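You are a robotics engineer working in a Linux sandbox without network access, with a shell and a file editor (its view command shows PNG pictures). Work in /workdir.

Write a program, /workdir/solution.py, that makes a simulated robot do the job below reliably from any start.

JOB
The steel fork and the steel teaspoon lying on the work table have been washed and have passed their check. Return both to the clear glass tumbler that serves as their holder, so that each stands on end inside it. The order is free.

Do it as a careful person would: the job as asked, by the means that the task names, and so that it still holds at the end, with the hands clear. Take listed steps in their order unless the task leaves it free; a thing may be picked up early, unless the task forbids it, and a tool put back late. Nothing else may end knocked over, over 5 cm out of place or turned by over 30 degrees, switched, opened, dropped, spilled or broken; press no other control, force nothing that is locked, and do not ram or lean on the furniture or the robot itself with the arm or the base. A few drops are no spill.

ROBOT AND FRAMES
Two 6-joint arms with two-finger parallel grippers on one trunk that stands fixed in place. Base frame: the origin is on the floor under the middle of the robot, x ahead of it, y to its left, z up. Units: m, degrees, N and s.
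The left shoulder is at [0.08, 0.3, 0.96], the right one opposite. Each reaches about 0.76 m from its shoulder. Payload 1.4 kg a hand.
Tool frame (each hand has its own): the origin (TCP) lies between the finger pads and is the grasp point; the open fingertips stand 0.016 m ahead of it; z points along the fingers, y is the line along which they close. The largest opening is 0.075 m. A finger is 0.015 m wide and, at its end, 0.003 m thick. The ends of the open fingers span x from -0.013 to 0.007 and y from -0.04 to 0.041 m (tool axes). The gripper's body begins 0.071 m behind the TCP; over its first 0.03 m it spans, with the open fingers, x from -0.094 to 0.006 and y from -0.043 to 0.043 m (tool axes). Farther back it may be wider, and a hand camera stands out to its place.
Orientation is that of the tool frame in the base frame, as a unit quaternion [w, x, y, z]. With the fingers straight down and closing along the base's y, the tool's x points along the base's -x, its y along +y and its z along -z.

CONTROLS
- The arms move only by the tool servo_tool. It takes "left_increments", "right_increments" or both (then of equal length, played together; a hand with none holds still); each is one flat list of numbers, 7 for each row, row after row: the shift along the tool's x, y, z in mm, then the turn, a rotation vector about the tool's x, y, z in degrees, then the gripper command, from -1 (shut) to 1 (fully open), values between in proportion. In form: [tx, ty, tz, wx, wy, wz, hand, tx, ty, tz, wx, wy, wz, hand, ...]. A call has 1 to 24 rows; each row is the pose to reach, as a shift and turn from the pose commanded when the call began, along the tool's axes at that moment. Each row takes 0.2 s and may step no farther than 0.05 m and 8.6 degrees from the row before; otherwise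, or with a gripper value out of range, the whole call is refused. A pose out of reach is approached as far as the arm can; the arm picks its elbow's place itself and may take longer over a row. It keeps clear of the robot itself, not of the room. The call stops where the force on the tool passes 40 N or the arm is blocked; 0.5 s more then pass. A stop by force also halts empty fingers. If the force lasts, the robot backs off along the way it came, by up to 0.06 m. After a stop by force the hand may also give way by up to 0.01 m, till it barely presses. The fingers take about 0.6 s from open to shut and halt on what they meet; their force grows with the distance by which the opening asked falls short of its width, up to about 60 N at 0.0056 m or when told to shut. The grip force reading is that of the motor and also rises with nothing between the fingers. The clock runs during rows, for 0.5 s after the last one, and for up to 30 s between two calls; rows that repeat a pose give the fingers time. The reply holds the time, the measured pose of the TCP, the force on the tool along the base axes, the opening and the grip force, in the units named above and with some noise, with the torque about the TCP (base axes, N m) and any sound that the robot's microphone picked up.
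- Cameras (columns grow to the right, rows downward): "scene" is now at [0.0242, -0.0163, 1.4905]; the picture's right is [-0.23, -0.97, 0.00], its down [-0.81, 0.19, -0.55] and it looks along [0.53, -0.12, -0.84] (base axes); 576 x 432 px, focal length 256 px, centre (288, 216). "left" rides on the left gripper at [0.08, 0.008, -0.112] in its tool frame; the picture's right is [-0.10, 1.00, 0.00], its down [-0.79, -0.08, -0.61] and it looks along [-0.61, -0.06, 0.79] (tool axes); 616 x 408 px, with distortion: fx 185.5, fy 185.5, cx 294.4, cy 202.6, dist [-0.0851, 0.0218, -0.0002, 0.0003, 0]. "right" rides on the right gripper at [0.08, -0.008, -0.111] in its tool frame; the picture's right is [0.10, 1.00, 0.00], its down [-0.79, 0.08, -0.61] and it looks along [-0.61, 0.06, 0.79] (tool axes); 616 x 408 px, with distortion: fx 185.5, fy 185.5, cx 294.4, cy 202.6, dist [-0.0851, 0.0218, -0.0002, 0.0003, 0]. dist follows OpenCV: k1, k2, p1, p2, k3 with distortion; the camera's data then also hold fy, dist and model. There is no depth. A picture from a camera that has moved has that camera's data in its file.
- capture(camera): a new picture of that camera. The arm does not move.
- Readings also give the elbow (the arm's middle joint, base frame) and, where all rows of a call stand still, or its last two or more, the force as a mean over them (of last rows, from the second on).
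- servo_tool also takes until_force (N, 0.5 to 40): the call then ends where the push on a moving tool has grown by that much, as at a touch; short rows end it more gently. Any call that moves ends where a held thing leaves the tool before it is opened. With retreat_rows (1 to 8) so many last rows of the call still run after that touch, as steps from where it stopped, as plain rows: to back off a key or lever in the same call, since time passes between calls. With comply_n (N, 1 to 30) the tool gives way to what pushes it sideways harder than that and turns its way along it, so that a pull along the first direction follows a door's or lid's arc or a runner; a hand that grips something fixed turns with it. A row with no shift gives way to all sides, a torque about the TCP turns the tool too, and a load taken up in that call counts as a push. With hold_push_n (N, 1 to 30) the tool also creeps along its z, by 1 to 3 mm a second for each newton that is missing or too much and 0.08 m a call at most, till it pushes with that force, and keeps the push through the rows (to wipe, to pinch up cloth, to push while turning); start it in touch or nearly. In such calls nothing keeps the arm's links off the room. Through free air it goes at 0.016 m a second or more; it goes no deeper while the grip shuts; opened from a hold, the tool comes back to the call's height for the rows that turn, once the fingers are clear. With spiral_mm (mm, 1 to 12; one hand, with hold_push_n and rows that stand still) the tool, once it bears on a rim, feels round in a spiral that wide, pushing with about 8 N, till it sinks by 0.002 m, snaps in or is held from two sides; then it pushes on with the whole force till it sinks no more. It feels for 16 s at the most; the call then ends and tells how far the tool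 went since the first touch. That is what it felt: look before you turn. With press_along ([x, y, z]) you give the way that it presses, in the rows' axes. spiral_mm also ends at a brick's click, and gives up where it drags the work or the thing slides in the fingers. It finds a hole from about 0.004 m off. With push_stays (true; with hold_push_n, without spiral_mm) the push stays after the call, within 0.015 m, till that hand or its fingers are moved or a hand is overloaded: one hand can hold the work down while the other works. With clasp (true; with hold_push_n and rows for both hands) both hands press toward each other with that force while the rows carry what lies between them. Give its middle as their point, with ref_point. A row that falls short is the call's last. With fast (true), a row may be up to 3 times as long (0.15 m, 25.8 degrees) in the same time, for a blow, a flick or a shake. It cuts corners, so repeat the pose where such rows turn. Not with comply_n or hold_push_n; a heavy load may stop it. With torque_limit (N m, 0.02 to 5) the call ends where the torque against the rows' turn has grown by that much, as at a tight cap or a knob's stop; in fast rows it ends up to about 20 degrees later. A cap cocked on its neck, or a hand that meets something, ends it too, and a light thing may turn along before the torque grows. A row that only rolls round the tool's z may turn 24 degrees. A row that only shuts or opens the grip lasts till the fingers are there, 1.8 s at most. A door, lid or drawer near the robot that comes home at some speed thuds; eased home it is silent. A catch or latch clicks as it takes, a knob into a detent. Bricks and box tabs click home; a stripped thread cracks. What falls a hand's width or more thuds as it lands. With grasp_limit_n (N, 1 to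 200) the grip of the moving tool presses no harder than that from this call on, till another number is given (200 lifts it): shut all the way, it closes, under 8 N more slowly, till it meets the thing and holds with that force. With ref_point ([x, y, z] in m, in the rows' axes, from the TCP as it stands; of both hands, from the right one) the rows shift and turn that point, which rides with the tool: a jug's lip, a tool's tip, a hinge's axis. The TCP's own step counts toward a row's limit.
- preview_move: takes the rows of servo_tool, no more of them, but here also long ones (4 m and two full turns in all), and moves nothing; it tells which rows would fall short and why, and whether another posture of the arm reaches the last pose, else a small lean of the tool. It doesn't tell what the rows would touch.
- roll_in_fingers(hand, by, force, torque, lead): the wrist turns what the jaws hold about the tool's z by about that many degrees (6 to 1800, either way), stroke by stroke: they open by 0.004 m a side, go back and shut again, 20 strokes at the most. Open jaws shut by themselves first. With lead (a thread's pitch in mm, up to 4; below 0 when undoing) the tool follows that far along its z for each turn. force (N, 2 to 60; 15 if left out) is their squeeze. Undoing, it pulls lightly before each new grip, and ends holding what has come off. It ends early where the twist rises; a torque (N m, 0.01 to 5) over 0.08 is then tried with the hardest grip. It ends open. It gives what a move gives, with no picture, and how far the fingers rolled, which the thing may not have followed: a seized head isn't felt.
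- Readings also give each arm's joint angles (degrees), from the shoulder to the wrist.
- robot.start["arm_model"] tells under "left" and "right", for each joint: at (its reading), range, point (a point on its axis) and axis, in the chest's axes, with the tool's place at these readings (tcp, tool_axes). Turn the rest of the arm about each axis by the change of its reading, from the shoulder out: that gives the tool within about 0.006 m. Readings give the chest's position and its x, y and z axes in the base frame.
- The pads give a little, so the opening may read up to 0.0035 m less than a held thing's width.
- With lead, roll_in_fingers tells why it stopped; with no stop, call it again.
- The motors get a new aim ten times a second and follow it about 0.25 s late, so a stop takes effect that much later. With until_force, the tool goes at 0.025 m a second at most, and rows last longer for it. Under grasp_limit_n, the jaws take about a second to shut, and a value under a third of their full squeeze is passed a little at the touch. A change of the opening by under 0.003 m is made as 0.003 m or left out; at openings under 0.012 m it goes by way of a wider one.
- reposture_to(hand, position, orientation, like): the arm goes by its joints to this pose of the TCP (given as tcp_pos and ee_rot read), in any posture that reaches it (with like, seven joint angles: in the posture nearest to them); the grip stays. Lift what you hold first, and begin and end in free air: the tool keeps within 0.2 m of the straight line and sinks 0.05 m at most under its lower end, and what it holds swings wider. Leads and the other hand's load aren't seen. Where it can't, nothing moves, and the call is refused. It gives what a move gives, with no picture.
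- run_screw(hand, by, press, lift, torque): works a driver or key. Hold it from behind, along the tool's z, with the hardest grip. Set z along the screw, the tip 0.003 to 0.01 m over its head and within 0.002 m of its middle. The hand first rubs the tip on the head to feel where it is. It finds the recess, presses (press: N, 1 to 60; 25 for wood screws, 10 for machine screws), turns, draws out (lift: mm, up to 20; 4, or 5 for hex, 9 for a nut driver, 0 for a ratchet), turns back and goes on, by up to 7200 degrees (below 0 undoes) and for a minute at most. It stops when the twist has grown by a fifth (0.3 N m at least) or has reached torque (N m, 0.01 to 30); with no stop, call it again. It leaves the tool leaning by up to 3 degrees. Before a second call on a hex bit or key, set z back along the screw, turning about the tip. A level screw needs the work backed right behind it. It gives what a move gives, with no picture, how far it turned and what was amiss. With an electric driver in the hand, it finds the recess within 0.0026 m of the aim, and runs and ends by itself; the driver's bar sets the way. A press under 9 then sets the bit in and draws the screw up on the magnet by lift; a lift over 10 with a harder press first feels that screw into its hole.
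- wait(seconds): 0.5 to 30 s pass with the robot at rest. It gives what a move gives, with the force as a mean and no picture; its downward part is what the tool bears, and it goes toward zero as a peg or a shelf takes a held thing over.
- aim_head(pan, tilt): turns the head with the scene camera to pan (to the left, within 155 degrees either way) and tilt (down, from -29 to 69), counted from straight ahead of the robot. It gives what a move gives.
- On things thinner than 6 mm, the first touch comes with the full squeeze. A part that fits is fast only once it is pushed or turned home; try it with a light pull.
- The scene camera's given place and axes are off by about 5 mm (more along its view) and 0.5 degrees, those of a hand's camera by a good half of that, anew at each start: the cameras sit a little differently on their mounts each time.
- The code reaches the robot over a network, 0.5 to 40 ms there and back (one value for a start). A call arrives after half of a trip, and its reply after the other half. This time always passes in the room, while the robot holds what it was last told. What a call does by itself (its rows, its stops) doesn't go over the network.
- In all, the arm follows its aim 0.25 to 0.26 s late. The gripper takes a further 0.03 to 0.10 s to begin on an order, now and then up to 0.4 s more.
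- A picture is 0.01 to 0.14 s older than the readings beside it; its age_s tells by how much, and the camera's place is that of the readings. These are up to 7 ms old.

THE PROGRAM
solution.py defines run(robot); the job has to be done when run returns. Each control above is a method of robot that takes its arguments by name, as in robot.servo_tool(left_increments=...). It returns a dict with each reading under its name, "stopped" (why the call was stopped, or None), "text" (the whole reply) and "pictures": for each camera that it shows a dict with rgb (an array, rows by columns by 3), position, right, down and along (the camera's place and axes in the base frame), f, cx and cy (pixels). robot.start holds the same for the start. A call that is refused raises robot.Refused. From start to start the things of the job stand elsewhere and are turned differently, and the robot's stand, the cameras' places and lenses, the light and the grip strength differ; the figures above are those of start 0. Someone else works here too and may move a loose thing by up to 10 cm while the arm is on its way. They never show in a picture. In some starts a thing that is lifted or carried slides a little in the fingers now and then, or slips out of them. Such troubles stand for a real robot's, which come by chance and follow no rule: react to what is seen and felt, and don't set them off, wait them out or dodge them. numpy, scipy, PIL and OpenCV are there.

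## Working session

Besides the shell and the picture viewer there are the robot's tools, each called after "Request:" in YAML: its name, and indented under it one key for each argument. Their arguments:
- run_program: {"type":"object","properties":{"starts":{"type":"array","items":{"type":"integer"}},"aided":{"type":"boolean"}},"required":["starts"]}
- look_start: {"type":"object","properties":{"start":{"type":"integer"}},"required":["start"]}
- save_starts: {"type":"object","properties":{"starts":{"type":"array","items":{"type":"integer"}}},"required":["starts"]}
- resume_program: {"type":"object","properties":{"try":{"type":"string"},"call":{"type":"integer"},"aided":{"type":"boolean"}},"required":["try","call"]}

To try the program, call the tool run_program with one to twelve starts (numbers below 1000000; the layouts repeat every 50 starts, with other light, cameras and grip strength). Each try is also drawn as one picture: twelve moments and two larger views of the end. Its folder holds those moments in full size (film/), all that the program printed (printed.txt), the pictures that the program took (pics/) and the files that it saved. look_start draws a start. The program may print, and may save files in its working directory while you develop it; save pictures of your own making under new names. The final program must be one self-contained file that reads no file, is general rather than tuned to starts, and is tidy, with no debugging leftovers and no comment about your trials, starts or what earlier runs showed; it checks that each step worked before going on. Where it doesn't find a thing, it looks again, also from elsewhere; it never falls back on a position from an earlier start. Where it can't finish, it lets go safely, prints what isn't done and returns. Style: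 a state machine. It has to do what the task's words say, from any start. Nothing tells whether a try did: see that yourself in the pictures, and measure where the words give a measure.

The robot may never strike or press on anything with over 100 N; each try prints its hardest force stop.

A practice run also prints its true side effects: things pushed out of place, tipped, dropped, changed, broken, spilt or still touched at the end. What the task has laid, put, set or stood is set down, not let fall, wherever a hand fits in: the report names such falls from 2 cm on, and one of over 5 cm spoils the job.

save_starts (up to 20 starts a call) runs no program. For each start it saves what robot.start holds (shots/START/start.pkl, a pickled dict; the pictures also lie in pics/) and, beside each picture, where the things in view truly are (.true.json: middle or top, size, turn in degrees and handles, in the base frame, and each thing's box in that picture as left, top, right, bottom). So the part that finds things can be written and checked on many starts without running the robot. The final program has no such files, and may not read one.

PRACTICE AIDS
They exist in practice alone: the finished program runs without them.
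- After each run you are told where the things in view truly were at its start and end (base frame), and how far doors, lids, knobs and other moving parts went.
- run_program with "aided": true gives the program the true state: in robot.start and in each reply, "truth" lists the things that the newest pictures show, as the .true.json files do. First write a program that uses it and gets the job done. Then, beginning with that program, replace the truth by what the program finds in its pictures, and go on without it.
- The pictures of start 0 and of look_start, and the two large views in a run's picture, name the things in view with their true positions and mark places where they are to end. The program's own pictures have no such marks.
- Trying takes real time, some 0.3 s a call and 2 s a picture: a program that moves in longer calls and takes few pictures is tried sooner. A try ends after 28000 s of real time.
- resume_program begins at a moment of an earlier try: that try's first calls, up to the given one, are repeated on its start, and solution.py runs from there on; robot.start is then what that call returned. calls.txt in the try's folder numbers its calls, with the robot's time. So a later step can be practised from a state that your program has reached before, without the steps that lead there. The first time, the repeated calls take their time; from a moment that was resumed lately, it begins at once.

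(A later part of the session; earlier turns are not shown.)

```bash
cd /workdir; cat src/40_plan.py
```

```text
# ---------------------------------------------------------------- planning

HOVER = 0.032           # height over a grasp from which the hand looks, and to which it lifts
GRASP_OPENING = 0.03
RIM_GAP = 0.03          # height of the hanging head over the rim while it is aimed
EXTRA_MOVE_COST = 3.0
FAILURE_COST = 0.6
AWKWARD = 6.0           # cost of a grasp above which rarer ones are considered too


@dataclass
class Obstacles:
    """What a hand has to keep off: the table, the glass and some spheres (x, y, z, radius)."""
    glass: np.ndarray
    spheres: list

    def off_things(self, points, radii):
        gap = np.ones(points.shape[:-1])
        if self.glass is not None:
            out = flat_distance(points, self.glass) - RIM_RADIUS - 0.002
            up = points[..., 2] - RIM_Z
            gap = np.where((out > 0) & (up > 0), np.hypot(out, up), np.maximum(out, up))
        for sphere in self.spheres:
            gap = np.minimum(gap, np.linalg.norm(points - sphere[:3], axis=-1) - sphere[3])
        return (gap - radii).min(-1)

    @staticmethod
    def off_table(points, radii):
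        return (points[..., 2] - TABLE_Z - radii).min(-1)


def spheres_around(points, radius):
    return np.c_[points, np.broadcast_to(radius, len(points))]


def find_path(hand, goal_joints, obstacles, load=None):
    """The shortest of a family of arched joint paths that keeps clear."""
    body = HAND_SPHERES if load is None else np.r_[HAND_SPHERES, load]
    start = hand.joints_for(hand.commanded)[0]
    arches = np.zeros((140, 6))
    arches[:, 1:4] = np.transpose(grid([0, -4, -8, -14, -22, -32, -45], [0, -12, 12, -25, 25],
                                       [0, -15, 15, -35])) * DEG

    def paths(arch, count):
        t = np.linspace(0, 1, count)[:, None]
        joints = start + (goal_joints - start) * t * t * (3 - 2 * t)
        return np.clip(joints + arch[..., None, :] * np.sin(math.pi * t),
                       np.minimum(JOINT_LOW, start), np.maximum(JOINT_HIGH, start))

    poses = hand.forward(paths(arches, 40))
    points = poses.place(body[:, :3])
    travelled = np.linalg.norm(np.diff(points, axis=1), axis=-1).mean(-1).cumsum(-1)
    travelled = np.pad(travelled, ((0, 0), (1, 0)))
    cost, blocked = travelled[:, -1].copy(), False
    for gap, margin in ((obstacles.off_table(points, body[:, 3]), 0.035),
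                        (obstacles.off_things(points, body[:, 3]), 0.04)):
        wanted = np.minimum(margin, np.minimum(
            gap[:, :1] + 0.2 * travelled, gap[:, -1:] + 0.2 * (travelled[:, -1:] - travelled)))
        lack = (wanted - gap).max(-1)
        cost += 30 * np.maximum(lack, 0)
        blocked = blocked | (lack > 0.022)
    if blocked.all():
        raise Setback(f"there is no clear way for the {hand.name} hand")
    return paths(arches[np.argmin(np.where(blocked, np.inf, cost))], 200)


@dataclass
class Grasp:
    """A pinch across the handle.

    `tool` is the tool's pose in the piece's frame with the fingertips on the table.
    """
    hand: Hand
    station: float
    tool: Pose
    awkwardness: float

    @classmethod
    def of(cls, hand, shape, station, tilt, bank, camera_side=1, skew=0.0):
        """Tilt turns the fingers to the camera's side, bank round the handle, skew off its line."""
        axes = (turn_about("z", skew) @ np.diag([camera_side, -camera_side, -1.0])
                @ turn_about("x", bank) @ turn_about("y", tilt))
        depth = (shape.height(station) - FINGER_HALF_WIDTH * abs(axes[2, 0])) / -axes[2, 2]
        tcp = shape.points(station) + (depth - FINGER_REACH) * axes[:, 2]
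        awkwardness = ((bank / (18 * DEG)) ** 2 + (tilt / (35 * DEG)) ** 2
                       + (skew / (20 * DEG)) ** 2 + 0.2 * (camera_side < 0))
        return cls(hand, station, Pose(tcp, axes), awkwardness)

    @property
    def open_dip(self):
        """How much lower than when shut the lower of the open fingertips reaches."""
        return abs(self.tool.R[2, 1]) * (GRASP_OPENING - 0.006) / 2

    def likeness(self, other):
        """1 for the same grasp, falling to 0 for quite another."""
        angle = np.linalg.norm(rotation_vector(self.tool.R.T @ other.tool.R))
        alike = self.hand is other.hand and self.station == other.station
        return alike * math.exp(-(angle / (10 * DEG)) ** 2)

    def cost(self, places, obstacles, margin):
        """The cost of this grasp for each place of the piece; infinite where it cannot be."""
        poses = places @ self.tool
        spare = np.minimum(self.hand.spare_reach(poses),
                           self.hand.spare_reach(poses.moved(HOVER * UP)))
        cost = np.full(len(spare), np.inf)
        near = spare > margin
        points = poses[near].place(HAND_SPHERES[:, :3])
        room = obstacles.off_things(points, HAND_SPHERES[:, 3])
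        over = obstacles.off_table(points[:, FINGERTIPS:], HAND_SPHERES[FINGERTIPS:, 3])
        cost[near] = np.where(
            (room > 0.004 + margin) & (over > 0.005),
            self.awkwardness + np.exp(-spare[near] / 0.006) + 4 * np.exp(-room / 0.012), np.inf)
        return cost


@dataclass
class Hold:
    """A piece in a hand.

    `piece` is its frame in the tool's; `give` is the tool's true frame in that of its reading.
    """
    hand: Hand
    shape: Shape
    station: float
    piece: Pose
    give: Pose

    def points(self, points):
        """Points of the piece in the frame of the tool's reading."""
        return (self.give @ self.piece).place(points)

    def spheres(self):
        station = np.linspace(0, self.shape.length, 9)
        return spheres_around(self.points(self.shape.points(station)), self.shape.width(station) / 3)


@dataclass
class Insertion:
    """The tool's poses with the head over the glass, just in it, and on its floor."""
    above: Pose
    entered: Pose
    inside: Pose
    cost: float


def plan_insertion(hold, glass, standing):
    """How to stand a held piece in the glass; None if that is out of reach.

    It is to lean away from the hand, face up, which is the steepest way for it to come to rest.
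    `standing` holds the poses of the pieces that are already there.
    """
    hand, shape = hold.hand, hold.shape
    outline = hold.points(shape.outline().reshape(-1, 3))
    tip, balance = hold.points(shape.points([0, shape.carry_at]))
    azimuth = azimuth_of(glass - hand.base)
    pitch, ahead, aside = grid(np.arange(-24, 52, 2) * DEG, spread(0.021, 0.003), spread(0.012, 0.006))
    spots = glass + ahead[:, None] * level(azimuth) + aside[:, None] * level(azimuth + math.pi / 2)
    axes = aimed(azimuth, pitch)

    inside = Pose(spots - axes @ tip, axes).moved((GLASS_FLOOR_Z + 0.001 - RIM_Z) * UP)
    lowest = inside.place(hold.give.place(HAND_SPHERES[:, :3]))[..., 2] - HAND_SPHERES[:, 3]
    drop = np.maximum.reduce([RIM_Z + 0.006 - lowest[:, :4].min(-1),
                              TABLE_Z + 0.014 - lowest.min(-1), 0 * pitch])
    inside = inside.moved(drop[:, None] * UP)
    points = inside.place(outline)
    to_wall = BORE_RADIUS - flat_distance(points, glass)
    head_room = np.where(points[..., 2] < RIM_Z - 0.035, to_wall, 1).min(-1)
    rim_room = np.where(points[..., 2] < RIM_Z + 0.004, to_wall, 1).min(-1)
    lean = np.arcsin(axes @ unit(balance - tip) @ level(azimuth))
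    spare = hand.spare_reach(inside)
    cost = ((drop / 0.006) ** 2 + 3 * np.exp(-head_room / 0.005) + ((rim_room - 0.007) / 0.016) ** 2
            + ((lean - 19 * DEG) / (9 * DEG)) ** 2 + (aside / 0.02) ** 2 + 2 * np.exp(-spare / 0.004))
    for other in standing:      # go down where the other piece is lowest
        cost += (((spots - glass) @ level(azimuth_of(-other.R[:, 0])) + 0.022) / 0.011) ** 2
    cost[(drop > 0.018) | (head_room < 0.005) | (rim_room < 0.003) | (spare < 0.001)] = np.inf
    best = np.argmin(cost)

    above = Pose(spots - axes @ tip, axes).moved(RIM_GAP * UP)
    entered = above.moved(-(RIM_GAP + 0.022) * UP)
    points = entered.place(outline)
    to_wall = BORE_RADIUS - flat_distance(points, glass)
    tip_room = to_wall[:, :3].min(-1)
    head_room = np.where(points[..., 2] < RIM_Z + 0.004, to_wall, 1).min(-1)
    spare = np.minimum(hand.spare_reach(above), hand.spare_reach(entered))
    entry_cost = (((pitch - pitch[best]) / (20 * DEG)) ** 2 + 20 * np.exp(-tip_room / 0.005)
                  + 5 * np.exp(-head_room / 0.005) + 2 * np.exp(-spare / 0.004))
    entry_cost[(spare < 0.003) | (np.minimum(tip_room, head_room) < 0.006)] = np.inf
    entry = np.argmin(entry_cost)
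    total = cost[best] + entry_cost[entry]
    return Insertion(above[entry], entered[entry], inside[best], total) if total < np.inf else None


def stand_grasps(hand, shape, glass, standing, reserve):
    """Grasps from which this hand can stand the piece in the glass, with that step's cost.

    Grasps that would not do with the glass farther off by `reserve` cost much more.
    """
    away = level(azimuth_of(glass - hand.base))
    for tilt in np.arange(-20, 27, 6.5) * DEG:
        grasps = [Grasp.of(hand, shape, shape.stand_at, tilt, bank * DEG) for bank in (0, -8, 8)]
        hold = Hold(hand, shape, shape.stand_at, grasps[0].tool.inverse(), IDENTITY)
        for penalty, share in enumerate((1, 0.5, 0, -1)):
            insertion = plan_insertion(hold, glass + share * reserve * away, standing)
            if insertion:
                for grasp, extra in zip(grasps, (0, 1, 1)):
                    yield grasp, insertion.cost + extra + 20 * penalty
                break


def carry_grasps(hands, shape, shifts, tilts, skews):
    """Grasps for carrying the piece level; tilts and skews are in degrees."""
    return [Grasp.of(hand, shape, shape.carry_at + shift, tilt * DEG, bank * DEG, side, skew * DEG)
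            for hand, side, shift, tilt, bank, skew
            in itertools.product(hands, (1, -1), shifts, tilts, spread(50, 10), skews)]


def plan_grasp(finals, hands, shape, place, lay_places, obstacles, failed):
    """The next grasp on the cheapest way to the glass, by up to two moves on the table.

    `finals` are the grasps for standing the piece up, with their costs; grasps like those that
    have `failed` cost more.  Returns the grasp and the place at which to lay the piece (None:
    stand it in the glass), or None if no hand can get at the piece.
    """
    def cost_here(grasp):
        return (grasp.cost(place[None], obstacles, 0.001)[0]
                + FAILURE_COST * sum(map(grasp.likeness, failed)))

    direct = [cost_here(grasp) + rest for grasp, rest in finals]
    best_cost, best = min(direct), (finals[int(np.argmin(direct))][0], None)
    if best_cost < min(rest for _, rest in finals) + EXTRA_MOVE_COST:
        return best

    carries = carry_grasps(hands, shape, [0], (-40, -30, -20, -10, 0, 12, 24), [0])
    if min(map(cost_here, carries)) > AWKWARD:
        far_reaching = carry_grasps(hands, shape, (-0.02, 0, 0.016), range(-60, 50, 10),
                                    (0, -28, 28))
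        carries += sorted(far_reaching, key=cost_here)[:40]
    laying = np.array([grasp.cost(lay_places, obstacles, 0.002) for grasp in carries])
    to_go = np.min([grasp.cost(lay_places, obstacles, 0.007) + rest for grasp, rest in finals], 0)
    onward = (laying + to_go).min(1, keepdims=True, initial=np.inf)
    to_go = np.minimum(to_go, (laying + onward).min(0) + EXTRA_MOVE_COST + 0.5)
    twist = np.abs(azimuth_of(lay_places.R[:, :, 0] @ place.R))
    to_go += 2 * flat_distance(lay_places.p, place.p) + 0.15 * twist
    for grasp, costs in zip(carries, laying + to_go):
        cost = cost_here(grasp) + costs.min(initial=np.inf) + EXTRA_MOVE_COST
        if cost < best_cost:
            best_cost, best = cost, (grasp, lay_places[np.argmin(costs)])
    return best if best_cost < np.inf else None


def plan_vantage(hand, target, distance, elevation, above, aside):
    """A pose from which the hand's camera sees a target from about this distance and elevation.

    The target then lies about `above` the way that the fingers point and `aside` to its left.
    """
    farther, flatter, raised, swing = grid(np.arange(0, 0.45, 0.01), np.arange(0, 0.65, 0.05),
                                           np.arange(0, 8, 3.5) * DEG, spread(40, 10) * DEG)
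    azimuth, elevation = azimuth_of(target - hand.base) + swing, elevation * (1 - flatter)
    axes = aimed(azimuth, elevation + above - raised)
    eye = target - (distance + farther)[:, None] * aimed(azimuth + aside, elevation)[..., 2]
    poses = Pose(eye - axes @ CAMERA_IN_TOOL, axes)
    cost = ((farther / 0.05) ** 2 + (flatter / 0.25) ** 2 + (raised / (7 * DEG)) ** 2
            + (swing / (22 * DEG)) ** 2)
    cost[hand.spare_reach(poses) < 0.004] = np.inf
    if cost.min() == np.inf:
        raise Setback(f"the {hand.name} hand cannot get a view of the glass")
    return poses[np.argmin(cost)]
```

```bash
cd /workdir; cat src/50_job.py
```

```text
# ---------------------------------------------------------------- the job

WORK_CENTRE = np.array([0.57, 0.0, TABLE_Z])    # middle of the area that the hands can reach
WORK_SPOTS = table_spots(WORK_CENTRE, 0.3, 0.48, 0.003)
GLASS_SPOTS = table_spots(WORK_CENTRE + [0.08, 0, 0], 0.3, 0.45, 0.003)

# The least scores at which a fit is believed.
RIM_SEEN, RIM_SIGHTED, RIM_SURE = 0.45, 0.35, 0.55
LYING_SEEN, LYING_SURE = 0.42, 0.52
CLOSE_SEEN, CLOSE_SURE = 0.4, 0.55
STANDING_SEEN, STANDING_SURE = 0.2, 0.35

SCOUT_VIEWS = ((0.34, 33 * DEG), (0.42, 45 * DEG))      # distance and elevation
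SIGHT_VIEWS = DEG * np.array([(32, 4, 26), (36, 14, 26), (32, 8, -26)])     # see plan_vantage
TRAVEL_PACE = 0.03
GRIP_FORCE = 30
EMPTY_GAP = 0.0005
RELEASE_OPENING = 0.024
BLOCKED_LAG = 0.024         # more than the joints' friction accounts for
DEEP_ENOUGH = 0.034         # from this height a head that rests on the other piece slides home
TIGHT_INSERTION = 8         # cost above which another grasp is worth the trouble
MAX_ATTEMPTS = 24           # at each piece
MAX_SETBACKS = 60


class Job:
    """The state machine: each state does one step, checks it, and returns the next state."""

    def __init__(self, robot):
        self.robot = robot
        self.hands = [Hand(robot, "left"), Hand(robot, "right")]
        self.tabletop = None
        self.glass = None           # middle of its rim
        self.glass_in_scene = None  # the same as the head camera has it
        self.places = {}            # of the pieces seen on the table
        self.in_glass = {}          # pose, relative to the rim, of each piece let go in the glass
        self.standing = set()       # pieces seen standing in the glass
        self.scouted = set()        # pieces that the hands' cameras have already looked for
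        self.misses = []            # shapes and places at which a close look found nothing
        self.attempts = dict.fromkeys(PIECES, 0)
        self.fruitless = []         # grasps begun since a piece was last laid or stood
        self.caution = 1            # grows each time the glass proves farther off than it seemed
        self.shape = self.grasp = self.lay_place = self.hold = self.insertion = None
        self.picked_from = None     # the tool's pose when it took hold
        self.way_out = []           # poses that lead the working hand back into free air

    def run(self):
        state, setbacks = self.rise, 0
        while state:
            try:
                state = state()
            except (Setback, self.robot.Refused) as trouble:
                print(f"Setback in step '{state.__name__}': {trouble}")
                setbacks += 1
                if setbacks < MAX_SETBACKS:
                    state = self.recover
                else:
                    state = self.give_up if setbacks == MAX_SETBACKS else self.report

    # ---- helpers

    @property
    def hand(self):
        return self.grasp.hand

    def look(self, camera):
        return View(self.robot.capture(camera=camera)["pictures"][camera])

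    def hand_view(self, hand):
        view = self.look(hand.name)
        view.hide_gripper(hand)
        return view

    def obstacles(self):
        lines = [place.place(shape.spine(15)) for shape, place in self.places.items()
                 if shape is not self.shape]
        if self.glass is not None:
            lines += [self.glass + pose.place(shape.spine(15))
                      for shape, pose in self.in_glass.items()]
        return Obstacles(self.glass, [row for line in lines for row in spheres_around(line, 0.013)])

    def travel(self, hand, joints, pace=TRAVEL_PACE):
        load = self.hold.spheres() if self.hold and self.hold.hand is hand else None
        hand.follow(find_path(hand, joints, self.obstacles(), load), pace)

    def travel_to(self, hand, pose, pace=TRAVEL_PACE):
        self.travel(hand, hand.joints_for(pose)[0], pace)

    def park(self, hand):
        if np.linalg.norm(hand.pose.p - hand.forward(hand.parked).p) > 0.03:
            self.travel(hand, hand.parked)

    def back_out(self):
        while self.way_out:
            self.hand.glide(self.way_out.pop(), pace=0.01)

    def look_closely(self, place, height_felt=False):
        """Where the working hand's camera sees the piece that is expected at this place."""
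        tabletop = Tabletop(self.hand_view(self.hand), place.p, 0.06)
        fits = [tabletop.find_near(self.shape, place, height_felt)]
        if fits[0][1] < CLOSE_SURE:
            fits += [tabletop.find_near(shape, place, height_felt)
                     for shape in self.shape.turned_over()]
        seen, score = max(fits, key=lambda fit: fit[1])
        if score < CLOSE_SEEN:
            self.misses.append((self.shape, place))
            raise Setback(f"the {self.shape.name} is not where it was seen")
        return lying(*seen.p[:2], azimuth_of(seen.R[:, 0]))

    def put_down(self, tool):
        """Set the held piece on the table with the tool at this pose, and let go."""
        self.travel_to(self.hand, tool.moved(HOVER * UP))
        self.way_out = [tool.moved(HOVER * UP)]
        self.hand.touch_down(tool, push=0.006)
        self.hold = None
        self.hand.set_opening(RELEASE_OPENING)
        self.back_out()

    def glass_has_moved(self):
        """Look whether the rim now shows clearly somewhere else, and if so note that."""
        view = self.look("scene")
        _, here = find_rim(view, table_spots(self.glass_in_scene, 0.003, 0.003, 0.003))
        rim, score = find_rim(view, table_spots(self.glass_in_scene, 0.15, 0.15, 0.003))
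        moved = score > max(RIM_SEEN, here + 0.2)
        if moved:
            self.glass = self.glass_in_scene = rim
        return moved

    def recognise(self, shapes, find, tabletop, least):
        """The poses of those shapes that `find` sees; the better fit has first claim."""
        found, shapes = {}, list(shapes)
        while shapes:
            fits = [(*find(shape), shape) for shape in shapes]
            pose, score, shape = max(fits, key=lambda fit: fit[1] - least(fit[2]))
            if score < least(shape):
                break
            found[shape] = pose
            tabletop.explain(shape, pose)
            shapes.remove(shape)
        return found

    def study(self, tabletop, glass):
        """Note which pieces a picture shows standing in the glass, and which lie on the table."""
        def note_standing(shapes, least):
            found = self.recognise(shapes, lambda shape: tabletop.find_standing(shape, glass),
                                   tabletop, lambda shape: least)
            for shape, pose in found.items():
                self.in_glass[shape] = pose.moved(-glass)
                self.standing.add(shape)

        note_standing(self.in_glass, STANDING_SEEN)
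        tabletop.leave_out(glass)
        for shape, place in self.misses:
            if sum(flat_distance(place.p, other.p) < 0.015 for _, other in self.misses) > 2:
                tabletop.explain(shape, place)
        lying_pieces = self.recognise(
            PIECES, lambda shape: tabletop.find_lying(shape, WORK_SPOTS), tabletop,
            lambda shape: LYING_SURE if shape in self.in_glass else LYING_SEEN)
        for shape, place in lying_pieces.items():
            self.places.setdefault(shape, place)
            self.in_glass.pop(shape, None)
            self.standing.discard(shape)
        note_standing(set(self.unseen()) - set(self.in_glass), STANDING_SURE)

    def unseen(self):
        return [shape for shape in PIECES if shape not in self.places and shape not in self.standing]

    # ---- states

    def rise(self):
        """Lift hands that hang below the table top."""
        for hand in self.hands:
            lack = TABLE_Z + 0.09 - hand.pose.p[2]
            if lack > 0.02:
                hand.glide(hand.commanded.moved([-0.01, 0, lack]), pace=0.02)
        return self.survey

    def survey(self):
        """Take the hands aside and find the glass and the pieces with the head camera."""
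        for hand in self.hands:
            self.park(hand)
        self.glass, self.shape, self.places = None, None, {}
        for pan, tilt in ((0, 48), (0, 58), (20, 45), (-20, 45)):
            self.robot.aim_head(pan=pan, tilt=tilt)
            view = self.look("scene")
            rim, score = find_rim(view, GLASS_SPOTS)
            if score > RIM_SEEN:
                self.glass = self.glass_in_scene = rim
                self.tabletop = Tabletop(view, WORK_CENTRE, 0.15)
                self.study(self.tabletop, rim)
                break
        if self.glass is None or not self.scouted.issuperset(self.unseen()):
            return self.scout
        return self.plan

    def scout(self):
        """Look with the hands' cameras, from the sides, for what the head camera did not show."""
        self.scouted.update(self.unseen())
        for (distance, elevation), hand in itertools.product(SCOUT_VIEWS, self.hands):
            target = WORK_CENTRE + [0.08, 0, 0.09] if self.glass is None else self.glass
            hand.opening = FULL_OPENING
            self.travel_to(hand, plan_vantage(hand, target, distance, elevation, 14 * DEG, 0.0))
            view = self.hand_view(hand)
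            guess = find_rim(view, GLASS_SPOTS)[0] if self.glass is None else self.glass
            give, rim, score = sight_rim(view, hand.pose, guess)
            if score > RIM_SIGHTED:
                view.pose = hand.pose @ give @ hand.pose.inverse() @ view.pose
                tabletop = Tabletop(view, rim, 0.2)
                if self.glass is None:
                    self.glass = self.glass_in_scene = rim
                    self.tabletop = tabletop
                self.study(tabletop, rim)
            self.park(hand)
            if self.glass is not None and not self.unseen():
                break
        return self.plan

    def plan(self):
        """Choose the next piece, the grasp, and whether the piece has to be laid better first."""
        waiting = [shape for shape in PIECES
                   if shape in self.places and self.attempts[shape] < MAX_ATTEMPTS]
        if not waiting:
            look_again = self.misses and self.unseen()
            self.misses = []
            return self.survey if look_again else self.finish
        self.shape = shape = waiting[0]
        self.attempts[shape] += 1
        self.scouted.discard(shape)
        obstacles = self.obstacles()
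        places = lying(*grid(np.arange(0.34, 0.66, 0.03), spread(0.39, 0.03),
                             np.arange(0, 360, 15) * DEG))
        points = places.place(shape.spine(7))
        free = (self.tabletop.room(points).min(-1) > 0.045) & (obstacles.off_things(points, 0) > 0.04)
        finals = [entry for hand in self.hands for entry in stand_grasps(
            hand, shape, self.glass, self.in_glass.values(), 0.012 * self.caution - 0.006)]
        if not finals:
            raise Setback("the glass is out of reach")
        choice = plan_grasp(finals, self.hands, shape, self.places[shape], places[free], obstacles,
                            self.fruitless)
        if choice is None:
            self.attempts[shape] += MAX_ATTEMPTS // 4
            raise Setback(f"no hand can get at the {shape.name}")
        self.grasp, self.lay_place = choice
        self.fruitless.append(self.grasp)
        return self.approach

    def approach(self):
        """Hover over the piece and find it again with the hand's camera."""
        for hand in self.hands:
            if hand is not self.hand:
                self.park(hand)
        expected = self.places[self.shape]
        self.hand.opening = GRASP_OPENING
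        self.travel_to(self.hand, (expected @ self.grasp.tool).moved(HOVER * UP))
        self.places[self.shape] = place = self.look_closely(expected)
        as_planned = (flat_distance(place.p, expected.p) < 0.035
                      and place.R[:, 0] @ expected.R[:, 0] > math.cos(12 * DEG)
                      and self.grasp.cost(place[None], self.obstacles(), 0.0)[0] < np.inf)
        return self.pinch if as_planned else self.plan

    def pinch(self):
        """Set the fingertips on the table astride the handle, close them and lift."""
        hand, grasp, place = self.hand, self.grasp, self.places[self.shape]
        slack = 0.005 if self.lay_place is None else 0.009
        for tries_left in (2, 1, 0):
            goal = place @ grasp.tool
            self.way_out = [goal.moved(HOVER * UP)]
            hand.settle(self.way_out[0])
            hand.touch_down(goal.moved(grasp.open_dip * UP), push=0.004)
            hand.glide(hand.commanded.moved((hand.lag - 0.0025) * UP))
            felt_height = hand.pose.p[2] - goal.p[2] - grasp.open_dip
            place = self.look_closely(hand.seeming(place, felt_height), height_felt=True)
            along, across, _ = (hand.pose.p - (place @ grasp.tool).p) @ place.R
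            if max(abs(along), abs(across)) < slack * (1 if tries_left else 1.6):
                break
            if not tries_left or grasp.cost(place[None], self.obstacles(), 0.0)[0] == np.inf:
                self.places[self.shape] = place
                self.back_out()
                return self.plan
            self.back_out()

        hand.set_opening(0.0, rows=5, sink=grasp.open_dip, grasp_limit_n=GRIP_FORCE)
        self.picked_from = goal
        self.hold = Hold(hand, self.shape, grasp.station - along,
                         grasp.tool.moved([along, 0, 0]).inverse(), IDENTITY)
        self.back_out()
        if hand.gap < EMPTY_GAP:
            raise Setback(f"the {self.shape.name} is not in the fingers")
        return self.sight if self.lay_place is None else self.lay

    def lay(self):
        """Lay the piece where it can be taken for standing up."""
        self.put_down(self.lay_place @ self.hold.piece.inverse())
        self.fruitless = []
        return self.survey

    def sight(self):
        """Find the rim with the holding hand's camera, which shares the fingers' errors."""
        hand, fits = self.hand, []
        for elevation, above, outward in SIGHT_VIEWS:
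            self.travel_to(hand, plan_vantage(hand, self.glass, 0.225, elevation, above,
                                              outward * hand.side))
            fits.append(sight_rim(self.hand_view(hand), hand.pose, self.glass))
            if fits[-1][2] > RIM_SURE:
                break
            if self.glass_has_moved():
                return self.sight
        give, rim, score = max(fits, key=lambda fit: fit[2])
        if score < RIM_SIGHTED:
            raise Setback("the hand's camera does not show the rim")
        self.hold.give, self.glass = give, rim
        self.insertion = plan_insertion(self.hold, rim, self.in_glass.values())
        if self.insertion is None or self.insertion.cost > TIGHT_INSERTION * self.caution:
            self.caution += 1
            raise Setback(f"the {self.shape.name} cannot be stood in the glass from this grasp")
        return self.insert

    def insert(self):
        """Lower the head through the middle of the mouth and down to the glass's floor."""
        hand, insertion = self.hand, self.insertion
        self.travel_to(hand, insertion.above, TRAVEL_PACE / 2)
        hand.settle(insertion.above)
        if self.glass_has_moved():
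            return self.sight
        for pose in [*insertion.above.toward(insertion.entered, [0.4, 1]),
                     *insertion.entered.toward(insertion.inside, [0.4, 0.75, 1, 1])]:
            self.way_out.append(hand.commanded)
            hand.steer(pose, pace=0.008)
            if hand.lag > BLOCKED_LAG:
                break
        if hand.lag > BLOCKED_LAG / 2:
            hand.glide(hand.commanded.moved((hand.lag - BLOCKED_LAG / 3) * UP))
        tip = hand.pose.place(self.hold.points(self.shape.spine(1)))[0]
        if tip[2] - GLASS_FLOOR_Z > DEEP_ENOUGH:
            raise Setback(f"the {self.shape.name} met something on its way down")
        if hand.gap < EMPTY_GAP:
            raise Setback(f"the {self.shape.name} is no longer in the fingers")
        return self.release

    def release(self):
        """Let go, and draw the fingers off the handle."""
        hand, hold = self.hand, self.hold
        self.in_glass[self.shape] = (hand.pose @ hold.give @ hold.piece).moved(-self.glass)
        self.hold, self.fruitless = None, []
        self.way_out = [hand.drawn_back(up=0.06, back=0.12), hand.drawn_back(up=0.015, back=0.016)]
        hand.set_opening(RELEASE_OPENING)
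        self.back_out()
        return self.survey

    def recover(self):
        """Bring the hand back into free air, and what it still holds back onto the table."""
        if self.grasp is None:
            return self.rise
        if self.hand.gap < EMPTY_GAP:
            self.hold = None
        if self.hold is None and self.hand.opening < RELEASE_OPENING:
            self.hand.set_opening(RELEASE_OPENING)
        if self.hold and not self.way_out:      # the piece may hang lower than the rim
            self.way_out = [self.hand.drawn_back(up=0.05, back=0.015)]
        self.back_out()
        if self.hold:
            self.put_down(self.picked_from)
        return self.survey

    def give_up(self):
        self.recover()
        return self.finish

    def finish(self):
        for hand in self.hands:
            self.park(hand)
        return self.report

    def report(self):
        for shape in PIECES:
            if shape in self.standing:
                print(f"The {shape.name} stands in the glass.")
            elif shape in self.in_glass:
                print(f"Not confirmed: the {shape.name} was let go in the glass but is not seen there.")
            else:
                print(f"Not done: the {shape.name} is not in the glass.")


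def run(robot):
    Job(robot).run()
```

```bash
cd /workdir; cat src/20_vision.py; cat dev/ins.py dev/t43.py
```

```text
# ---------------------------------------------------------------- vision

class View:
    """A picture with its camera's pose and lens."""

    def __init__(self, picture):
        self.rgb = picture["rgb"].astype(np.float32) + 8
        axes = Rotation.from_matrix(np.c_[picture["right"], picture["down"], picture["along"]])
        self.pose = Pose(np.array(picture["position"], float), axes.as_matrix())
        self.focal = np.array([picture["f"], picture.get("fy", picture["f"])])
        self.centre = np.array([picture["cx"], picture["cy"]]) - 0.5
        self.radial = picture.get("dist", (0.0, 0.0))[:2]
        self.visible = np.ones(self.rgb.shape[:2], np.uint8)

    def pixels(self, points):
        local = (points - self.pose.p) @ self.pose.R
        flat = local[..., :2] / np.maximum(local[..., 2:], 0.005)
        square = flat[..., :1] ** 2 + flat[..., 1:] ** 2
        bend = 1 + square * (self.radial[0] + square * self.radial[1])
        return np.clip(flat * bend * self.focal + self.centre, -2000, 2000)

    @staticmethod
    def read(image, pixels):
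        """The image's values at these pixels; zero outside it."""
        flat = pixels.reshape(-1, 2).astype(np.float32)
        block = np.pad(flat, ((0, 1024 - len(flat) % 1024), (0, 0))).reshape(-1, 1024, 2)
        values = cv2.remap(image, block, None, cv2.INTER_LINEAR).reshape(-1, *image.shape[2:])
        return values[:len(flat)].reshape(pixels.shape[:-1] + image.shape[2:])

    def sample(self, image, points):
        return self.read(image, self.pixels(points))

    def scale(self, point):
        """Pixels per metre at this point."""
        return self.focal[0] / np.linalg.norm(point - self.pose.p)

    def silhouette(self, points):
        """A mask of the convex body with these corners, and of a little around it."""
        mask = np.zeros_like(self.visible)
        cv2.fillConvexPoly(mask, cv2.convexHull(self.pixels(points).round().astype(np.int32)), 1)
        return cv2.dilate(mask, disc(6))

    def hide_gripper(self, hand):
        parts = [[(x, side * (hand.gap / 2 + y), z) for x, y, z in FINGER_CORNERS]
                 for side in (1, -1)]
        for corners in parts + [PALM_CORNERS]:
            self.visible &= 1 - self.silhouette(hand.pose.place(np.array(corners)))


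def disc(diameter):
    size = 2 * round(diameter / 2) + 1
    return cv2.getStructuringElement(cv2.MORPH_ELLIPSE, (size, size))


def blurred(image, sigma):
    return cv2.GaussianBlur(image, (0, 0), sigma)


def small_patches(mask, size):
    """Those connected parts of a mask that are smaller than a square of this size."""
    _, labels, stats, _ = cv2.connectedComponentsWithStats(mask, connectivity=4)
    return (stats[:, cv2.CC_STAT_AREA] < size ** 2)[labels] & (mask > 0)


def climb(score, seeds, steps, climbers=16):
    """Improve the best of the seeds (rows of parameters); returns the winner and its score."""
    values = np.concatenate([score(part) for part in np.array_split(seeds, len(seeds) // 2000 + 1)])
    points = seeds[np.argsort(-values)[:climbers]]
    moves = np.transpose(grid(*[(0, -1, 1)] * len(steps))) * steps
    for size in (1, 1, 1, 1, 0.5, 0.5, 0.5, 0.25, 0.25):
        trials = points[:, None] + size * moves
        values = score(trials.reshape(-1, len(steps))).reshape(len(points), -1)
        points = trials[np.arange(len(points)), values.argmax(1)]
    return points[values.max(1).argmax()], values.max()


def table_spots(centre, half_x, half_y, step):
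    x, y = grid(spread(half_x, step), spread(half_y, step))
    return np.c_[centre[0] + x, centre[1] + y, np.full(len(x), TABLE_Z)]


def ring(count, radius=RIM_RADIUS):
    return radius * level(np.arange(count) * math.tau / count)


class Tabletop:
    """Sorts a picture into bare table, glinting steel and large things that hide the table.

    Within `radius` of `centre`, most of what the picture shows has to be bare table.
    """

    def __init__(self, view, centre, radius):
        self.view = view
        self.scale = scale = view.scale(centre)
        spots = table_spots(centre, radius, radius, 0.01)
        spots = spots[view.sample(view.visible, spots) > 0]
        if len(spots) < 10:
            raise Setback("the table is out of view")
        light = np.log(view.rgb)
        shade = blurred(light, 0.0006 * scale + 0.1)
        shade -= np.median(view.sample(shade, spots), 0)
        bare = (np.ptp(shade, axis=-1) < 0.12) & (np.abs(shade[..., 1]) < 0.35) & (view.visible > 0)
        for _ in range(2):
            weight = bare.astype(np.float32)
            ground = (blurred(shade * weight[..., None], 0.016 * scale)
                      / (blurred(weight, 0.016 * scale)[..., None] + 1e-4))
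            contrast = np.abs(shade - ground).max(-1)
            bare &= contrast < 0.1

        close = scale > 600
        plain = ((contrast < 0.2) | (view.visible == 0)).astype(np.uint8)
        clutter = (plain == 0) | small_patches(plain, 0.12 * scale)
        covered = cv2.morphologyEx(clutter.astype(np.uint8), cv2.MORPH_OPEN,
                                   disc((0.09 if close else 0.05) * scale))
        brim = view.pixels(centre) - view.pixels(centre - TABLE_THICKNESS * UP)
        covered |= cv2.warpAffine(covered, np.c_[np.eye(2), brim], covered.shape[::-1])
        self.table = view.visible & (1 - cv2.dilate(covered, disc(4)))
        self.unexplained = view.visible.copy()

        if close:       # fine detail tells even pale steel from its shadow
            detail = blurred(np.abs(blurred(light, 0.7) - blurred(light, 1.4)).max(-1), 0.8) + 0.001
            floor = np.maximum(1.6 * np.median(view.sample(detail, spots)),
                               0.08 * cv2.dilate(detail, disc(12)))
            self.steel = np.clip(np.log(detail / floor) / 1.4, 0, 1)
            smooth = (self.steel < 0.5) | (view.visible == 0)
            self.steel[small_patches(smooth.astype(np.uint8), 0.04 * scale)] = 1
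            self.halo = 0.001 + 5 / scale
        else:
            detail = cv2.morphologyEx(shade, cv2.MORPH_GRADIENT, disc(2)).max(-1)
            self.steel = np.tanh(np.maximum(detail - 0.04, 0) / 0.2
                                 + np.maximum(contrast - 0.25, 0) / 0.4)
            self.halo = 0.001 + 2.5 / scale

    def fit(self, shape, poses_of, seeds, steps, known, doubt=lambda rows: 0):
        """The best of the poses that `poses_of` makes from rows of parameters, and its score.

        A pose scores, up to 1, by steel within its outline and none just around it.
        """
        station = np.linspace(0.001, shape.length - 0.001, round(shape.length / 0.004))[:, None]
        half = shape.width(station) / 2
        inside = shape.points(station, half * [-0.95, -0.3, 0.3, 0.95]).reshape(-1, 3)
        beside = shape.points(station, (half + self.halo) * [-1, 1]).reshape(-1, 3)
        past = self.halo * np.array([[1], [1.5], [2.5]])
        ends = np.r_[-past, shape.length + past]
        beyond = shape.points(ends, shape.width(ends) * [-0.3, 0, 0.3]).reshape(-1, 3)
        steel = self.steel * known
        signs = np.dstack([(steel - np.float32(0.3) * known) / 0.7, np.ones_like(steel)])

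        def score(rows):
            poses = poses_of(rows)
            filled, in_picture = self.view.sample(signs, poses.place(inside)).mean(-2).T
            spilt = (self.view.sample(steel, poses.place(beside)).mean(-1)
                     + 0.3 * self.view.sample(steel, poses.place(beyond)).mean(-1))
            return (filled - spilt) / np.maximum(in_picture, 0.7) - doubt(rows)

        spine = shape.points(np.linspace(0.006, shape.length - 0.006, 10))
        along = self.view.sample(cv2.dilate(steel, disc(0.004 * self.scale)),
                                 poses_of(seeds).place(spine)).mean(-1)
        best, value = climb(score, seeds[np.argsort(doubt(seeds) - along)[:4000]], steps)
        return poses_of(best[None])[0], value

    def find_lying(self, shape, spots):
        """The best fit of a lying piece with its middle near one of the spots."""
        known = self.table & self.unexplained
        marks = self.view.sample(cv2.dilate(self.steel * known, disc(2)), spots)
        index, heading = grid(np.argsort(-marks)[:2000], np.arange(0, 360, 6) * DEG)
        return self.fit(shape, lambda rows: lying(*rows.T), np.c_[spots[index, :2], heading],
                        [0.002, 0.002, 1.5 * DEG], known)

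    def find_near(self, shape, place, height_felt):
        """The best fit near a place; the wrist's give makes the table seem raised and sloping."""
        def poses_of(rows):
            twist, slope = rows[:, 3:].T
            return place @ Pose(rows[:, :3], turn_about("z", twist) @ turn_about("y", slope))

        def doubt(rows):
            along, _, rise, twist, slope = rows.T
            return ((along / 0.15) ** 2 + (rise / (0.02 if height_felt else 0.08)) ** 2
                    + 0.25 * (np.cos(twist) < 0) + (slope / (30 * DEG)) ** 2)

        if height_felt:
            seeds = grid(spread(0.024, 0.004), spread(0.016, 0.002), [0.0],
                         spread(8, 2) * DEG, spread(6, 3) * DEG)
        else:
            seeds = grid(spread(0.042, 0.007), spread(0.042, 0.003), [-0.003, 0.004, 0.012, 0.022],
                         np.r_[spread(12, 3), 180 + spread(12, 3)] * DEG, [0.0])
        return self.fit(shape, poses_of, np.transpose(seeds),
                        [0.003, 0.0015, 0.003, 1.2 * DEG, 1.5 * DEG], self.table, doubt)

    def find_standing(self, shape, glass):
        """The best fit of a piece with its head on the glass's floor and its handle on the rim."""
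        tip, rest = shape.points(np.array([0.0, 0.09]))
        chord = turn_about("y", math.atan2(tip[2] - rest[2], 0.09))

        def poses_of(rows):
            x, y, bearing, spin = rows.T
            foot = np.c_[glass[0] + x, glass[1] + y, np.full(len(x), GLASS_FLOOR_Z)]
            down = unit(foot - glass - (BORE_RADIUS - 0.002) * level(bearing))
            axes = (turn_about("z", azimuth_of(down)) @ turn_about("y", -np.arcsin(down[:, 2]))
                    @ turn_about("x", spin) @ chord)
            return Pose(foot - axes @ tip, axes)

        seeds = np.transpose(grid(spread(0.03, 0.006), spread(0.03, 0.006),
                                  np.arange(0, 360, 10) * DEG, np.arange(0, 360, 45) * DEG))
        rim = self.view.pixels(glass + ring(48)).round().astype(np.int32)
        known = cv2.polylines(self.unexplained.copy(), [rim], True, 0, round(self.halo * self.scale))
        return self.fit(shape, poses_of, seeds[np.hypot(*seeds.T[:2]) < 0.031],
                        [0.002, 0.002, 3 * DEG, 12 * DEG], known,
                        doubt=lambda rows: (np.hypot(*rows.T[:2]) / 0.04) ** 12)

    def room(self, points):
        """How far each point is from the table's edge and from large things on it."""
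        step = 0.005
        x, y = np.meshgrid(np.arange(0, 1, step), np.arange(-0.6, 0.6, step))
        table = self.view.sample(self.table, np.stack([x, y, np.full(x.shape, TABLE_Z)], -1))
        distances = step * cv2.distanceTransform(table, cv2.DIST_L2, 5)
        return View.read(distances, (points[..., :2] + [0, 0.6]) / step)

    def explain(self, shape, pose):
        """Keep a piece that has been recognised from being taken for the other one."""
        outline = pose.place(shape.outline().reshape(-1, 3))
        for first in range(0, len(outline) - 3, 6):
            self.unexplained &= 1 - self.view.silhouette(outline[first:first + 9])

    def leave_out(self, glass):
        """Keep the glass from being taken for something that lies on the table."""
        rim = glass + ring(16)
        self.table &= 1 - self.view.silhouette(np.r_[rim, rim + (TABLE_Z - RIM_Z) * UP])


def rim_scorer(view, width):
    """A function that tells, up to 1, how much of each ring shows as a thin dark line."""
    light = blurred(np.log(view.rgb[..., :2].mean(-1)), 0.6)

    def score(rings):
        pixels = view.pixels(rings)
        tangent = np.roll(pixels, 1, -2) - np.roll(pixels, -1, -2)
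        across = width * unit(tangent[..., ::-1] * [1, -1] + 1e-9)
        line, one, other = (view.read(light, pixels + side * across) for side in (0, 1, -1))
        depth = np.minimum(one, other) - line
        return np.tanh(np.maximum(depth, -0.01) / 0.08).mean(-1)

    return score


def find_rim(view, spots):
    """The middle of the rim that fits best over one of the spots, and its score."""
    score, circle = rim_scorer(view, 2.0), ring(32)
    best, value = climb(lambda rows: score(np.insert(rows, 2, RIM_Z, 1)[:, None] + circle),
                        spots[:, :2], [0.0015, 0.0015])
    return np.r_[best, RIM_Z], value


def sight_rim(view, tool, glass):
    """Fit the rim in a hand's picture, allowing for the give in its wrist.

    Returns the tool's true pose in the frame of its reading, the rim's middle and the score.
    """
    score, circle = rim_scorer(view, 2.5), ring(48)
    away = unit((glass - view.pose.p) * [1, 1, 0])

    def unpack(rows):
        give = turn(rows[:, :3])
        return Pose(WRIST_PIVOT - give @ WRIST_PIVOT, give), glass + rows[:, 3:] * away

    def rate(rows):
        give, middle = unpack(rows)
        seen = (tool @ give.inverse() @ tool.inverse()).place(middle[:, None] + circle)
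        return score(seen) - (rows[:, 3] / 0.12) ** 2

    seeds = np.transpose(grid(spread(7.8, 0.6) * DEG, spread(9, 0.3) * DEG, [0.0],
                              spread(0.036, 0.012)))
    best, value = climb(rate, seeds, [0.2 * DEG, 0.15 * DEG, 0.8 * DEG, 0.003])
    give, middle = unpack(best[None])
    return give[0], middle[0], value
import sys,pickle,numpy as np
np.set_printoptions(precision=3,suppress=True,linewidth=200)
run=sys.argv[1]; a,b=int(sys.argv[2]),int(sys.argv[3])
L=[x for x in pickle.load(open(run+'/log.pkl','rb')) if x[0]!='mark']; T={}
sys.path.insert(0,'dev'); from m import *
def spine(t,sh):
    c=np.array(t['centre']); yaw=t['yaw']*DEG; d=unit(c-t['handles'][0]); return c,d
for n,(k,kw,r) in enumerate(L):
    for t in r.get('truth',[]):
        if 'centre' in t: T[t['name']]=t
        elif t['name']=='tumbler': T['floor']=t
    if a<=n<=b and k=='servo_tool':
        h='left' if 'left_increments' in kw else 'right'; g=np.array(T['floor']['top']); w,x,y,z=r[h+'_ee_rot']; R=Rotation.from_quat([x,y,z,w]).as_matrix()
        inc=np.array(kw[h+'_increments'][-7:]); 
        s=f"{n} {h[0]} d {(R@inc[:3]).round()} q {np.array(r[h+'_joint angles'])[[1,3,4]]} rows {len(kw[h+'_increments'])//7} tcp {((r[h+'_tcp_pos']-g)*1000).round()} pitch {-np.arcsin(R[2,2])/DEG:.0f} F {np.array(r[h+'_wrist_force']).round()} w {r[h+'_width']*1000:.1f} g {g[:2]}"
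        for nm in('teaspoon','fork'):
            t=T[nm]; c=np.array(t['centre']); d=unit(c-t['handles'][0])
            if c[2]>0.94: s+=f" | {nm[0]} c {((c-g)*1000).round()} tilt {t['tilt']} z {t['foot_top_z']}"
        print(s)
from sets import *
run=sys.argv[1]; N=int(sys.argv[2]); name=sys.argv[3]
L=[x for x in pickle.load(open('/workdir/'+run+'/log.pkl','rb')) if x[0]!='mark']
h=Hand(Stub(L[0][2]),name); cmd=h.pose
for n,(k,kw,r) in enumerate(L):
    if k=='servo_tool' and name+'_increments' in kw:
        rows=np.reshape(kw[name+'_increments'],(-1,7)); P=cmd@Pose(rows[:,:3]/1000,turn(rows[:,3:6]*DEG)); h.reading=r
        if n==N:
            q,sp=h.joints_for(P); print(np.c_[P.p,q/DEG,sp*1000].round(3)); print(r['text']); print(r['time']-L[n-1][2]['time'])
        cmd=h.pose if r['stopped'] or any('out of reach' in a for a in r) else P[-1]
```

```bash
cd /workdir; ls runs/024_start77; python dev/ins.py runs/024_start77 108 118; sed -n 105,122p runs/024_start77/calls_log.txt | cut -c1-400; cd dev; python t43.py runs/024_start77 113 left
```

```text
calls.txt
calls_log.txt
film
film.png
log.pkl
pics
printed.txt
solution.py
trace.txt
109 l d [0. 0. 0.] q [34.7 72.6 65.7] rows 5 tcp [-277.  285.    5.] pitch 83 F [ 4. -1.  2.] w 7.9 g [ 0.735 -0.077] | t c [12.  6. 55.] tilt 54 z [0.907, 1.028]
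110 l d [-0. -0. 34.] q [34.5 65.9 72.6] rows 6 tcp [-278.  285.   37.] pitch 83 F [-9.  2. -4.] w 7.8 g [ 0.735 -0.077] | t c [12.  6. 55.] tilt 54 z [0.907, 1.028]
111 l d [-185. -161.  284.] q [50.9 29.2 28.8] rows 16 tcp [-139.  -24.  196.] pitch 19 F [ 8. -5.  3.] w 7.8 g [ 0.735 -0.077] | t c [12.  6. 55.] tilt 54 z [0.907, 1.028] | f c [-137.  -14.  150.] tilt 67 z [0.968, 1.157]
113 l d [67. 81. 78.] q [ 60.2  37.8 -26. ] rows 18 tcp [-29.  13. 237.] pitch -18 F [11. -6.  2.] w 7.7 g [ 0.735 -0.077] | t c [12.  6. 55.] tilt 54 z [0.907, 1.028] | f c [ -6.   4. 194.] tilt 104 z [1.009, 1.204]
114 l d [-1.  2. 15.] q [ 59.4  35.1 -23.3] rows 3 tcp [-31.  17. 259.] pitch -19 F [-10.   5.  -3.] w 7.7 g [ 0.735 -0.077] | t c [12.  6. 55.] tilt 54 z [0.907, 1.028] | f c [ -9.   8. 217.] tilt 105 z [1.032, 1.226]
115 l d [ 1. -1. -6.] q [ 59.6  34.8 -23.5] rows 2 tcp [-31.  16. 260.] pitch -19 F [0. 0. 2.] w 7.7 g [ 0.735 -0.077] | t c [12.  6. 55.] tilt 54 z [0.907, 1.028] | f c [ -9.   8. 218.] tilt 105 z [1.033, 1.227]
116 l d [ 1. -1. -8.] q [ 60.1  36.8 -25.4] rows 2 tcp [-28.  15. 245.] pitch -19 F [ 6. -4.  1.] w 7.7 g [ 0.735 -0.077] | t c [12.  6. 55.] tilt 54 z [0.907, 1.028] | f c [ -6.   7. 202.] tilt 104 z [1.017, 1.211]
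118 l d [ -2.   1. -13.] q [ 60.   41.3 -28.9] rows 6 tcp [-27.  14. 221.] pitch -18 F [10. -6.  1.] w 7.7 g [ 0.735 -0.077] | t c [12.  6. 55.] tilt 54 z [0.907, 1.028] | f c [ -4.   6. 178.] tilt 103 z [0.992, 1.187]
105 left 2 187.2 [0.457, 0.2072, 0.9175] [6.6, -2.2, 2.5] 0.03 0.0 None [] [('f', [0.434, 0.219, 0.911], 161.0, 0, [0.9, 0.922]), ('t', [0.747, -0.071, 0.967], -167.0, 54, [0.907, 1.028])] [0.735, -0.077, 0.912]
106 left 2 188.1 [0.4569, 0.2071, 0.9172] [6.1, -1.8, 4.4] 0.03 0.1 None [] [('f', [0.434, 0.219, 0.911], 161.0, 0, [0.9, 0.922]), ('t', [0.747, -0.071, 0.967], -167.0, 54, [0.907, 1.028])] [0.735, -0.077, 0.912]
107 left 1 188.9 [0.4568, 0.2071, 0.9174] [4.4, -1.4, 3.6] 0.03 0.1 None [] [('f', [0.434, 0.219, 0.911], 161.0, 0, [0.9, 0.922]), ('t', [0.747, -0.071, 0.967], -167.0, 54, [0.907, 1.028])] [0.735, -0.077, 0.912]
108 capture {'camera': 'left'}
109 left 5 192.3 [0.4576, 0.208, 0.9173] [4.0, -1.0, 1.9] 0.0079 44.2 None [] [('f', [0.434, 0.219, 0.911], 161.0, 0, [0.9, 0.922]), ('t', [0.747, -0.071, 0.967], -167.0, 54, [0.907, 1.028])] [0.735, -0.077, 0.912]
110 left 6 194.2 [0.4566, 0.2076, 0.9488] [-8.7, 2.4, -3.6] 0.0078 43.8 None [] [('f', [0.435, 0.218, 0.94], 161.0, 4, [0.922, 0.957]), ('t', [0.747, -0.071, 0.967], -167.0, 54, [0.907, 1.028])] [0.735, -0.077, 0.912]
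111 left 16 198.3 [0.596, -0.1006, 1.1081] [8.3, -5.4, 3.0] 0.0078 44.0 None [] [('f', [0.598, -0.091, 1.062], 145.0, 67, [0.968, 1.157]), ('t', [0.747, -0.071, 0.967], -167.0, 54, [0.907, 1.028])] [0.735, -0.077, 0.912]
112 capture {'camera': 'left'}
113 left 18 202.7 [0.7064, -0.0642, 1.1495] [10.7, -5.7, 1.8] 0.0077 42.6 None [] [('f', [0.729, -0.073, 1.106], -34.0, 104, [1.009, 1.204]), ('t', [0.747, -0.071, 0.967], -167.0, 54, [0.907, 1.028])] [0.735, -0.077, 0.912]
114 left 3 203.9 [0.704, -0.0602, 1.1711] [-10.2, 4.8, -2.6] 0.0077 43.3 None [] [('f', [0.726, -0.069, 1.129], -34.0, 105, [1.032, 1.226]), ('t', [0.747, -0.071, 0.967], -167.0, 54, [0.907, 1.028])] [0.735, -0.077, 0.912]
115 left 2 204.8 [0.704, -0.0605, 1.1723] [0.5, 0.0, 1.8] 0.0077 43.5 None [] [('f', [0.726, -0.069, 1.13], -34.0, 105, [1.033, 1.227]), ('t', [0.747, -0.071, 0.967], -167.0, 54, [0.907, 1.028])] [0.735, -0.077, 0.912]
116 left 2 205.8 [0.7066, -0.0619, 1.1565] [5.8, -4.5, 0.9] 0.0077 43.4 None [] [('f', [0.729, -0.07, 1.114], -34.0, 104, [1.017, 1.211]), ('t', [0.747, -0.071, 0.967], -167.0, 54, [0.907, 1.028])] [0.735, -0.077, 0.912]
117 capture {'camera': 'scene'}
118 left 6 207.6 [0.708, -0.0632, 1.1334] [10.5, -5.9, 0.8] 0.0077 43.3 None [] [('f', [0.731, -0.071, 1.09], -34.0, 103, [0.992, 1.187]), ('t', [0.747, -0.071, 0.967], -167.0, 54, [0.907, 1.028])] [0.735, -0.077, 0.912]
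119 left 8 209.7 [0.7051, -0.0613, 1.113] [8.7, -5.1, 0.0] 0.0077 43.4 None [] [('f', [0.728, -0.07, 1.07], -34.0, 103, [0.973, 1.168]), ('t', [0.747, -0.071, 0.967], -167.0, 54, [0.907, 1.028])] [0.735, -0.077, 0.912]
120 left 5 211.3 [0.705, -0.0631, 1.1096] [-14.1, 8.3, -2.6] 0.0077 43.1 None [] [('f', [0.727, -0.068, 1.068], -37.0, 100, [0.97, 1.166]), ('t', [0.747, -0.076, 0.967], -174.0, 54, [0.906, 1.029])] [0.735, -0.077, 0.912]
121 left 8 213.4 [0.7161, -0.0708, 1.0928] [-13.5, 7.0, -1.5] 0.0076 42.3 None [] [('f', [0.736, -0.073, 1.053], -43.0, 96, [0.955, 1.152]), ('t', [0.751, -0.079, 0.968], -168.0, 55, [0.907, 1.03])] [0.735, -0.077, 0.912]
122 left 6 215.2 [0.7194, -0.0739, 1.0906] [-13.1, 8.9, 2.9] 0.0076 41.9 None [] [('f', [0.738, -0.074, 1.053], -46.0, 95, [0.955, 1.152]), ('t', [0.751, -0.079, 0.968], -167.0, 55, [0.907, 1.03])] [0.735, -0.077, 0.912]
[[  0.596  -0.097   1.117 -36.038  51.012  27.399  29.911  -2.421   1.421   3.65 ]
 [  0.595  -0.094   1.125 -35.896  51.368  24.955  31.792  -2.371   1.4     2.46 ]
 [  0.597  -0.091   1.134 -35.57   52.065  22.309  32.622  -2.276   1.358   1.435]
 [  0.605  -0.088   1.145 -34.991  53.31   19.34   31.954  -2.12    1.286   0.611]
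 [  0.615  -0.085   1.155 -34.343  54.849  16.745  30.096  -1.953   1.206   0.175]
 [  0.625  -0.083   1.162 -33.724  56.857  13.761  28.142  -1.798   1.129  -2.595]
 [  0.636  -0.08    1.169 -33.123  57.595  13.761  24.466  -1.65    1.053  -2.595]
 [  0.646  -0.078   1.174 -32.538  58.484  13.761  20.635  -1.508   0.977  -2.595]
 [  0.656  -0.076   1.178 -31.967  58.57   15.674  15.688  -1.372   0.902   0.072]
 [  0.666  -0.073   1.182 -31.408  58.693  17.764  10.522  -1.241   0.826   0.315]
 [  0.675  -0.071   1.184 -30.862  59.003  19.723   5.296  -1.115   0.75    0.698]
 [  0.684  -0.068   1.185 -30.329  59.386  21.801  -0.128  -0.994   0.674   1.27 ]
 [  0.692  -0.064   1.185 -29.811  59.804  24.119  -5.832  -0.878   0.597   2.107]
 [  0.699  -0.061   1.183 -29.347  60.2    26.639 -11.523  -0.778   0.525   3.255]
 [  0.704  -0.059   1.18  -28.998  60.497  29.062 -16.451  -0.705   0.469   4.593]
 [  0.707  -0.057   1.175 -28.755  60.686  31.418 -20.681  -0.659   0.427   6.114]
 [  0.709  -0.056   1.169 -28.622  60.754  33.731 -24.208  -0.641   0.402   7.817]
 [  0.709  -0.056   1.166 -28.6    60.733  34.877 -25.682  -0.643   0.396   8.736]]
time: 202.7
left_tcp_pos: [0.7064, -0.0642, 1.1495]
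left_ee_rot: [0.783, 0.153, 0.567, -0.204]
left_wrist_force: [10.7, -5.7, 1.8]
left_ft_torque: [0.03, -0.02, 0.0]
left_width: 0.0077
left_finger_force: 42.6
left_joint angles: [29.3, 60.2, 0.0, 37.8, -26.0, 89.5, -0.4]
left_elbow: [0.2771, 0.1779, 1.0909]
right_tcp_pos: [0.2422, -0.517, 1.0776]
right_ee_rot: [0.341, 0.392, 0.839, -0.161]
right_wrist_force: [-0.4, 0.2, -0.6]
right_ft_torque: [0.04, 0.07, -0.02]
right_width: 0.0241
right_finger_force: 0.1
right_joint angles: [-49.8, -25.1, 0.0, 110.0, 50.7, 90.3, 0.1]
right_elbow: [0.001, -0.23, 1.1989]
left joints allow a turn about the tool's z of: [110.0, -110.0]
chest position: [0.0001, 0.0, 0.96]
chest axes: [[1.0, 0.0, 0.0], [0.0, 1.0, 0.0], [0.0, 0.0, 1.0]]
head pan, tilt: [0.0, 48.0]Traceback (most recent call last):
  File "/workdir/dev/t43.py", line 9, in <module>
    q,sp=h.joints_for(P); print(np.c_[P.p,q/DEG,sp*1000].round(3)); print(r['text']); print(r['time']-L[n-1][2]['time'])
                                                                                                      ~~~~~~~~~^^^^^^^^
KeyError: 'time'
```

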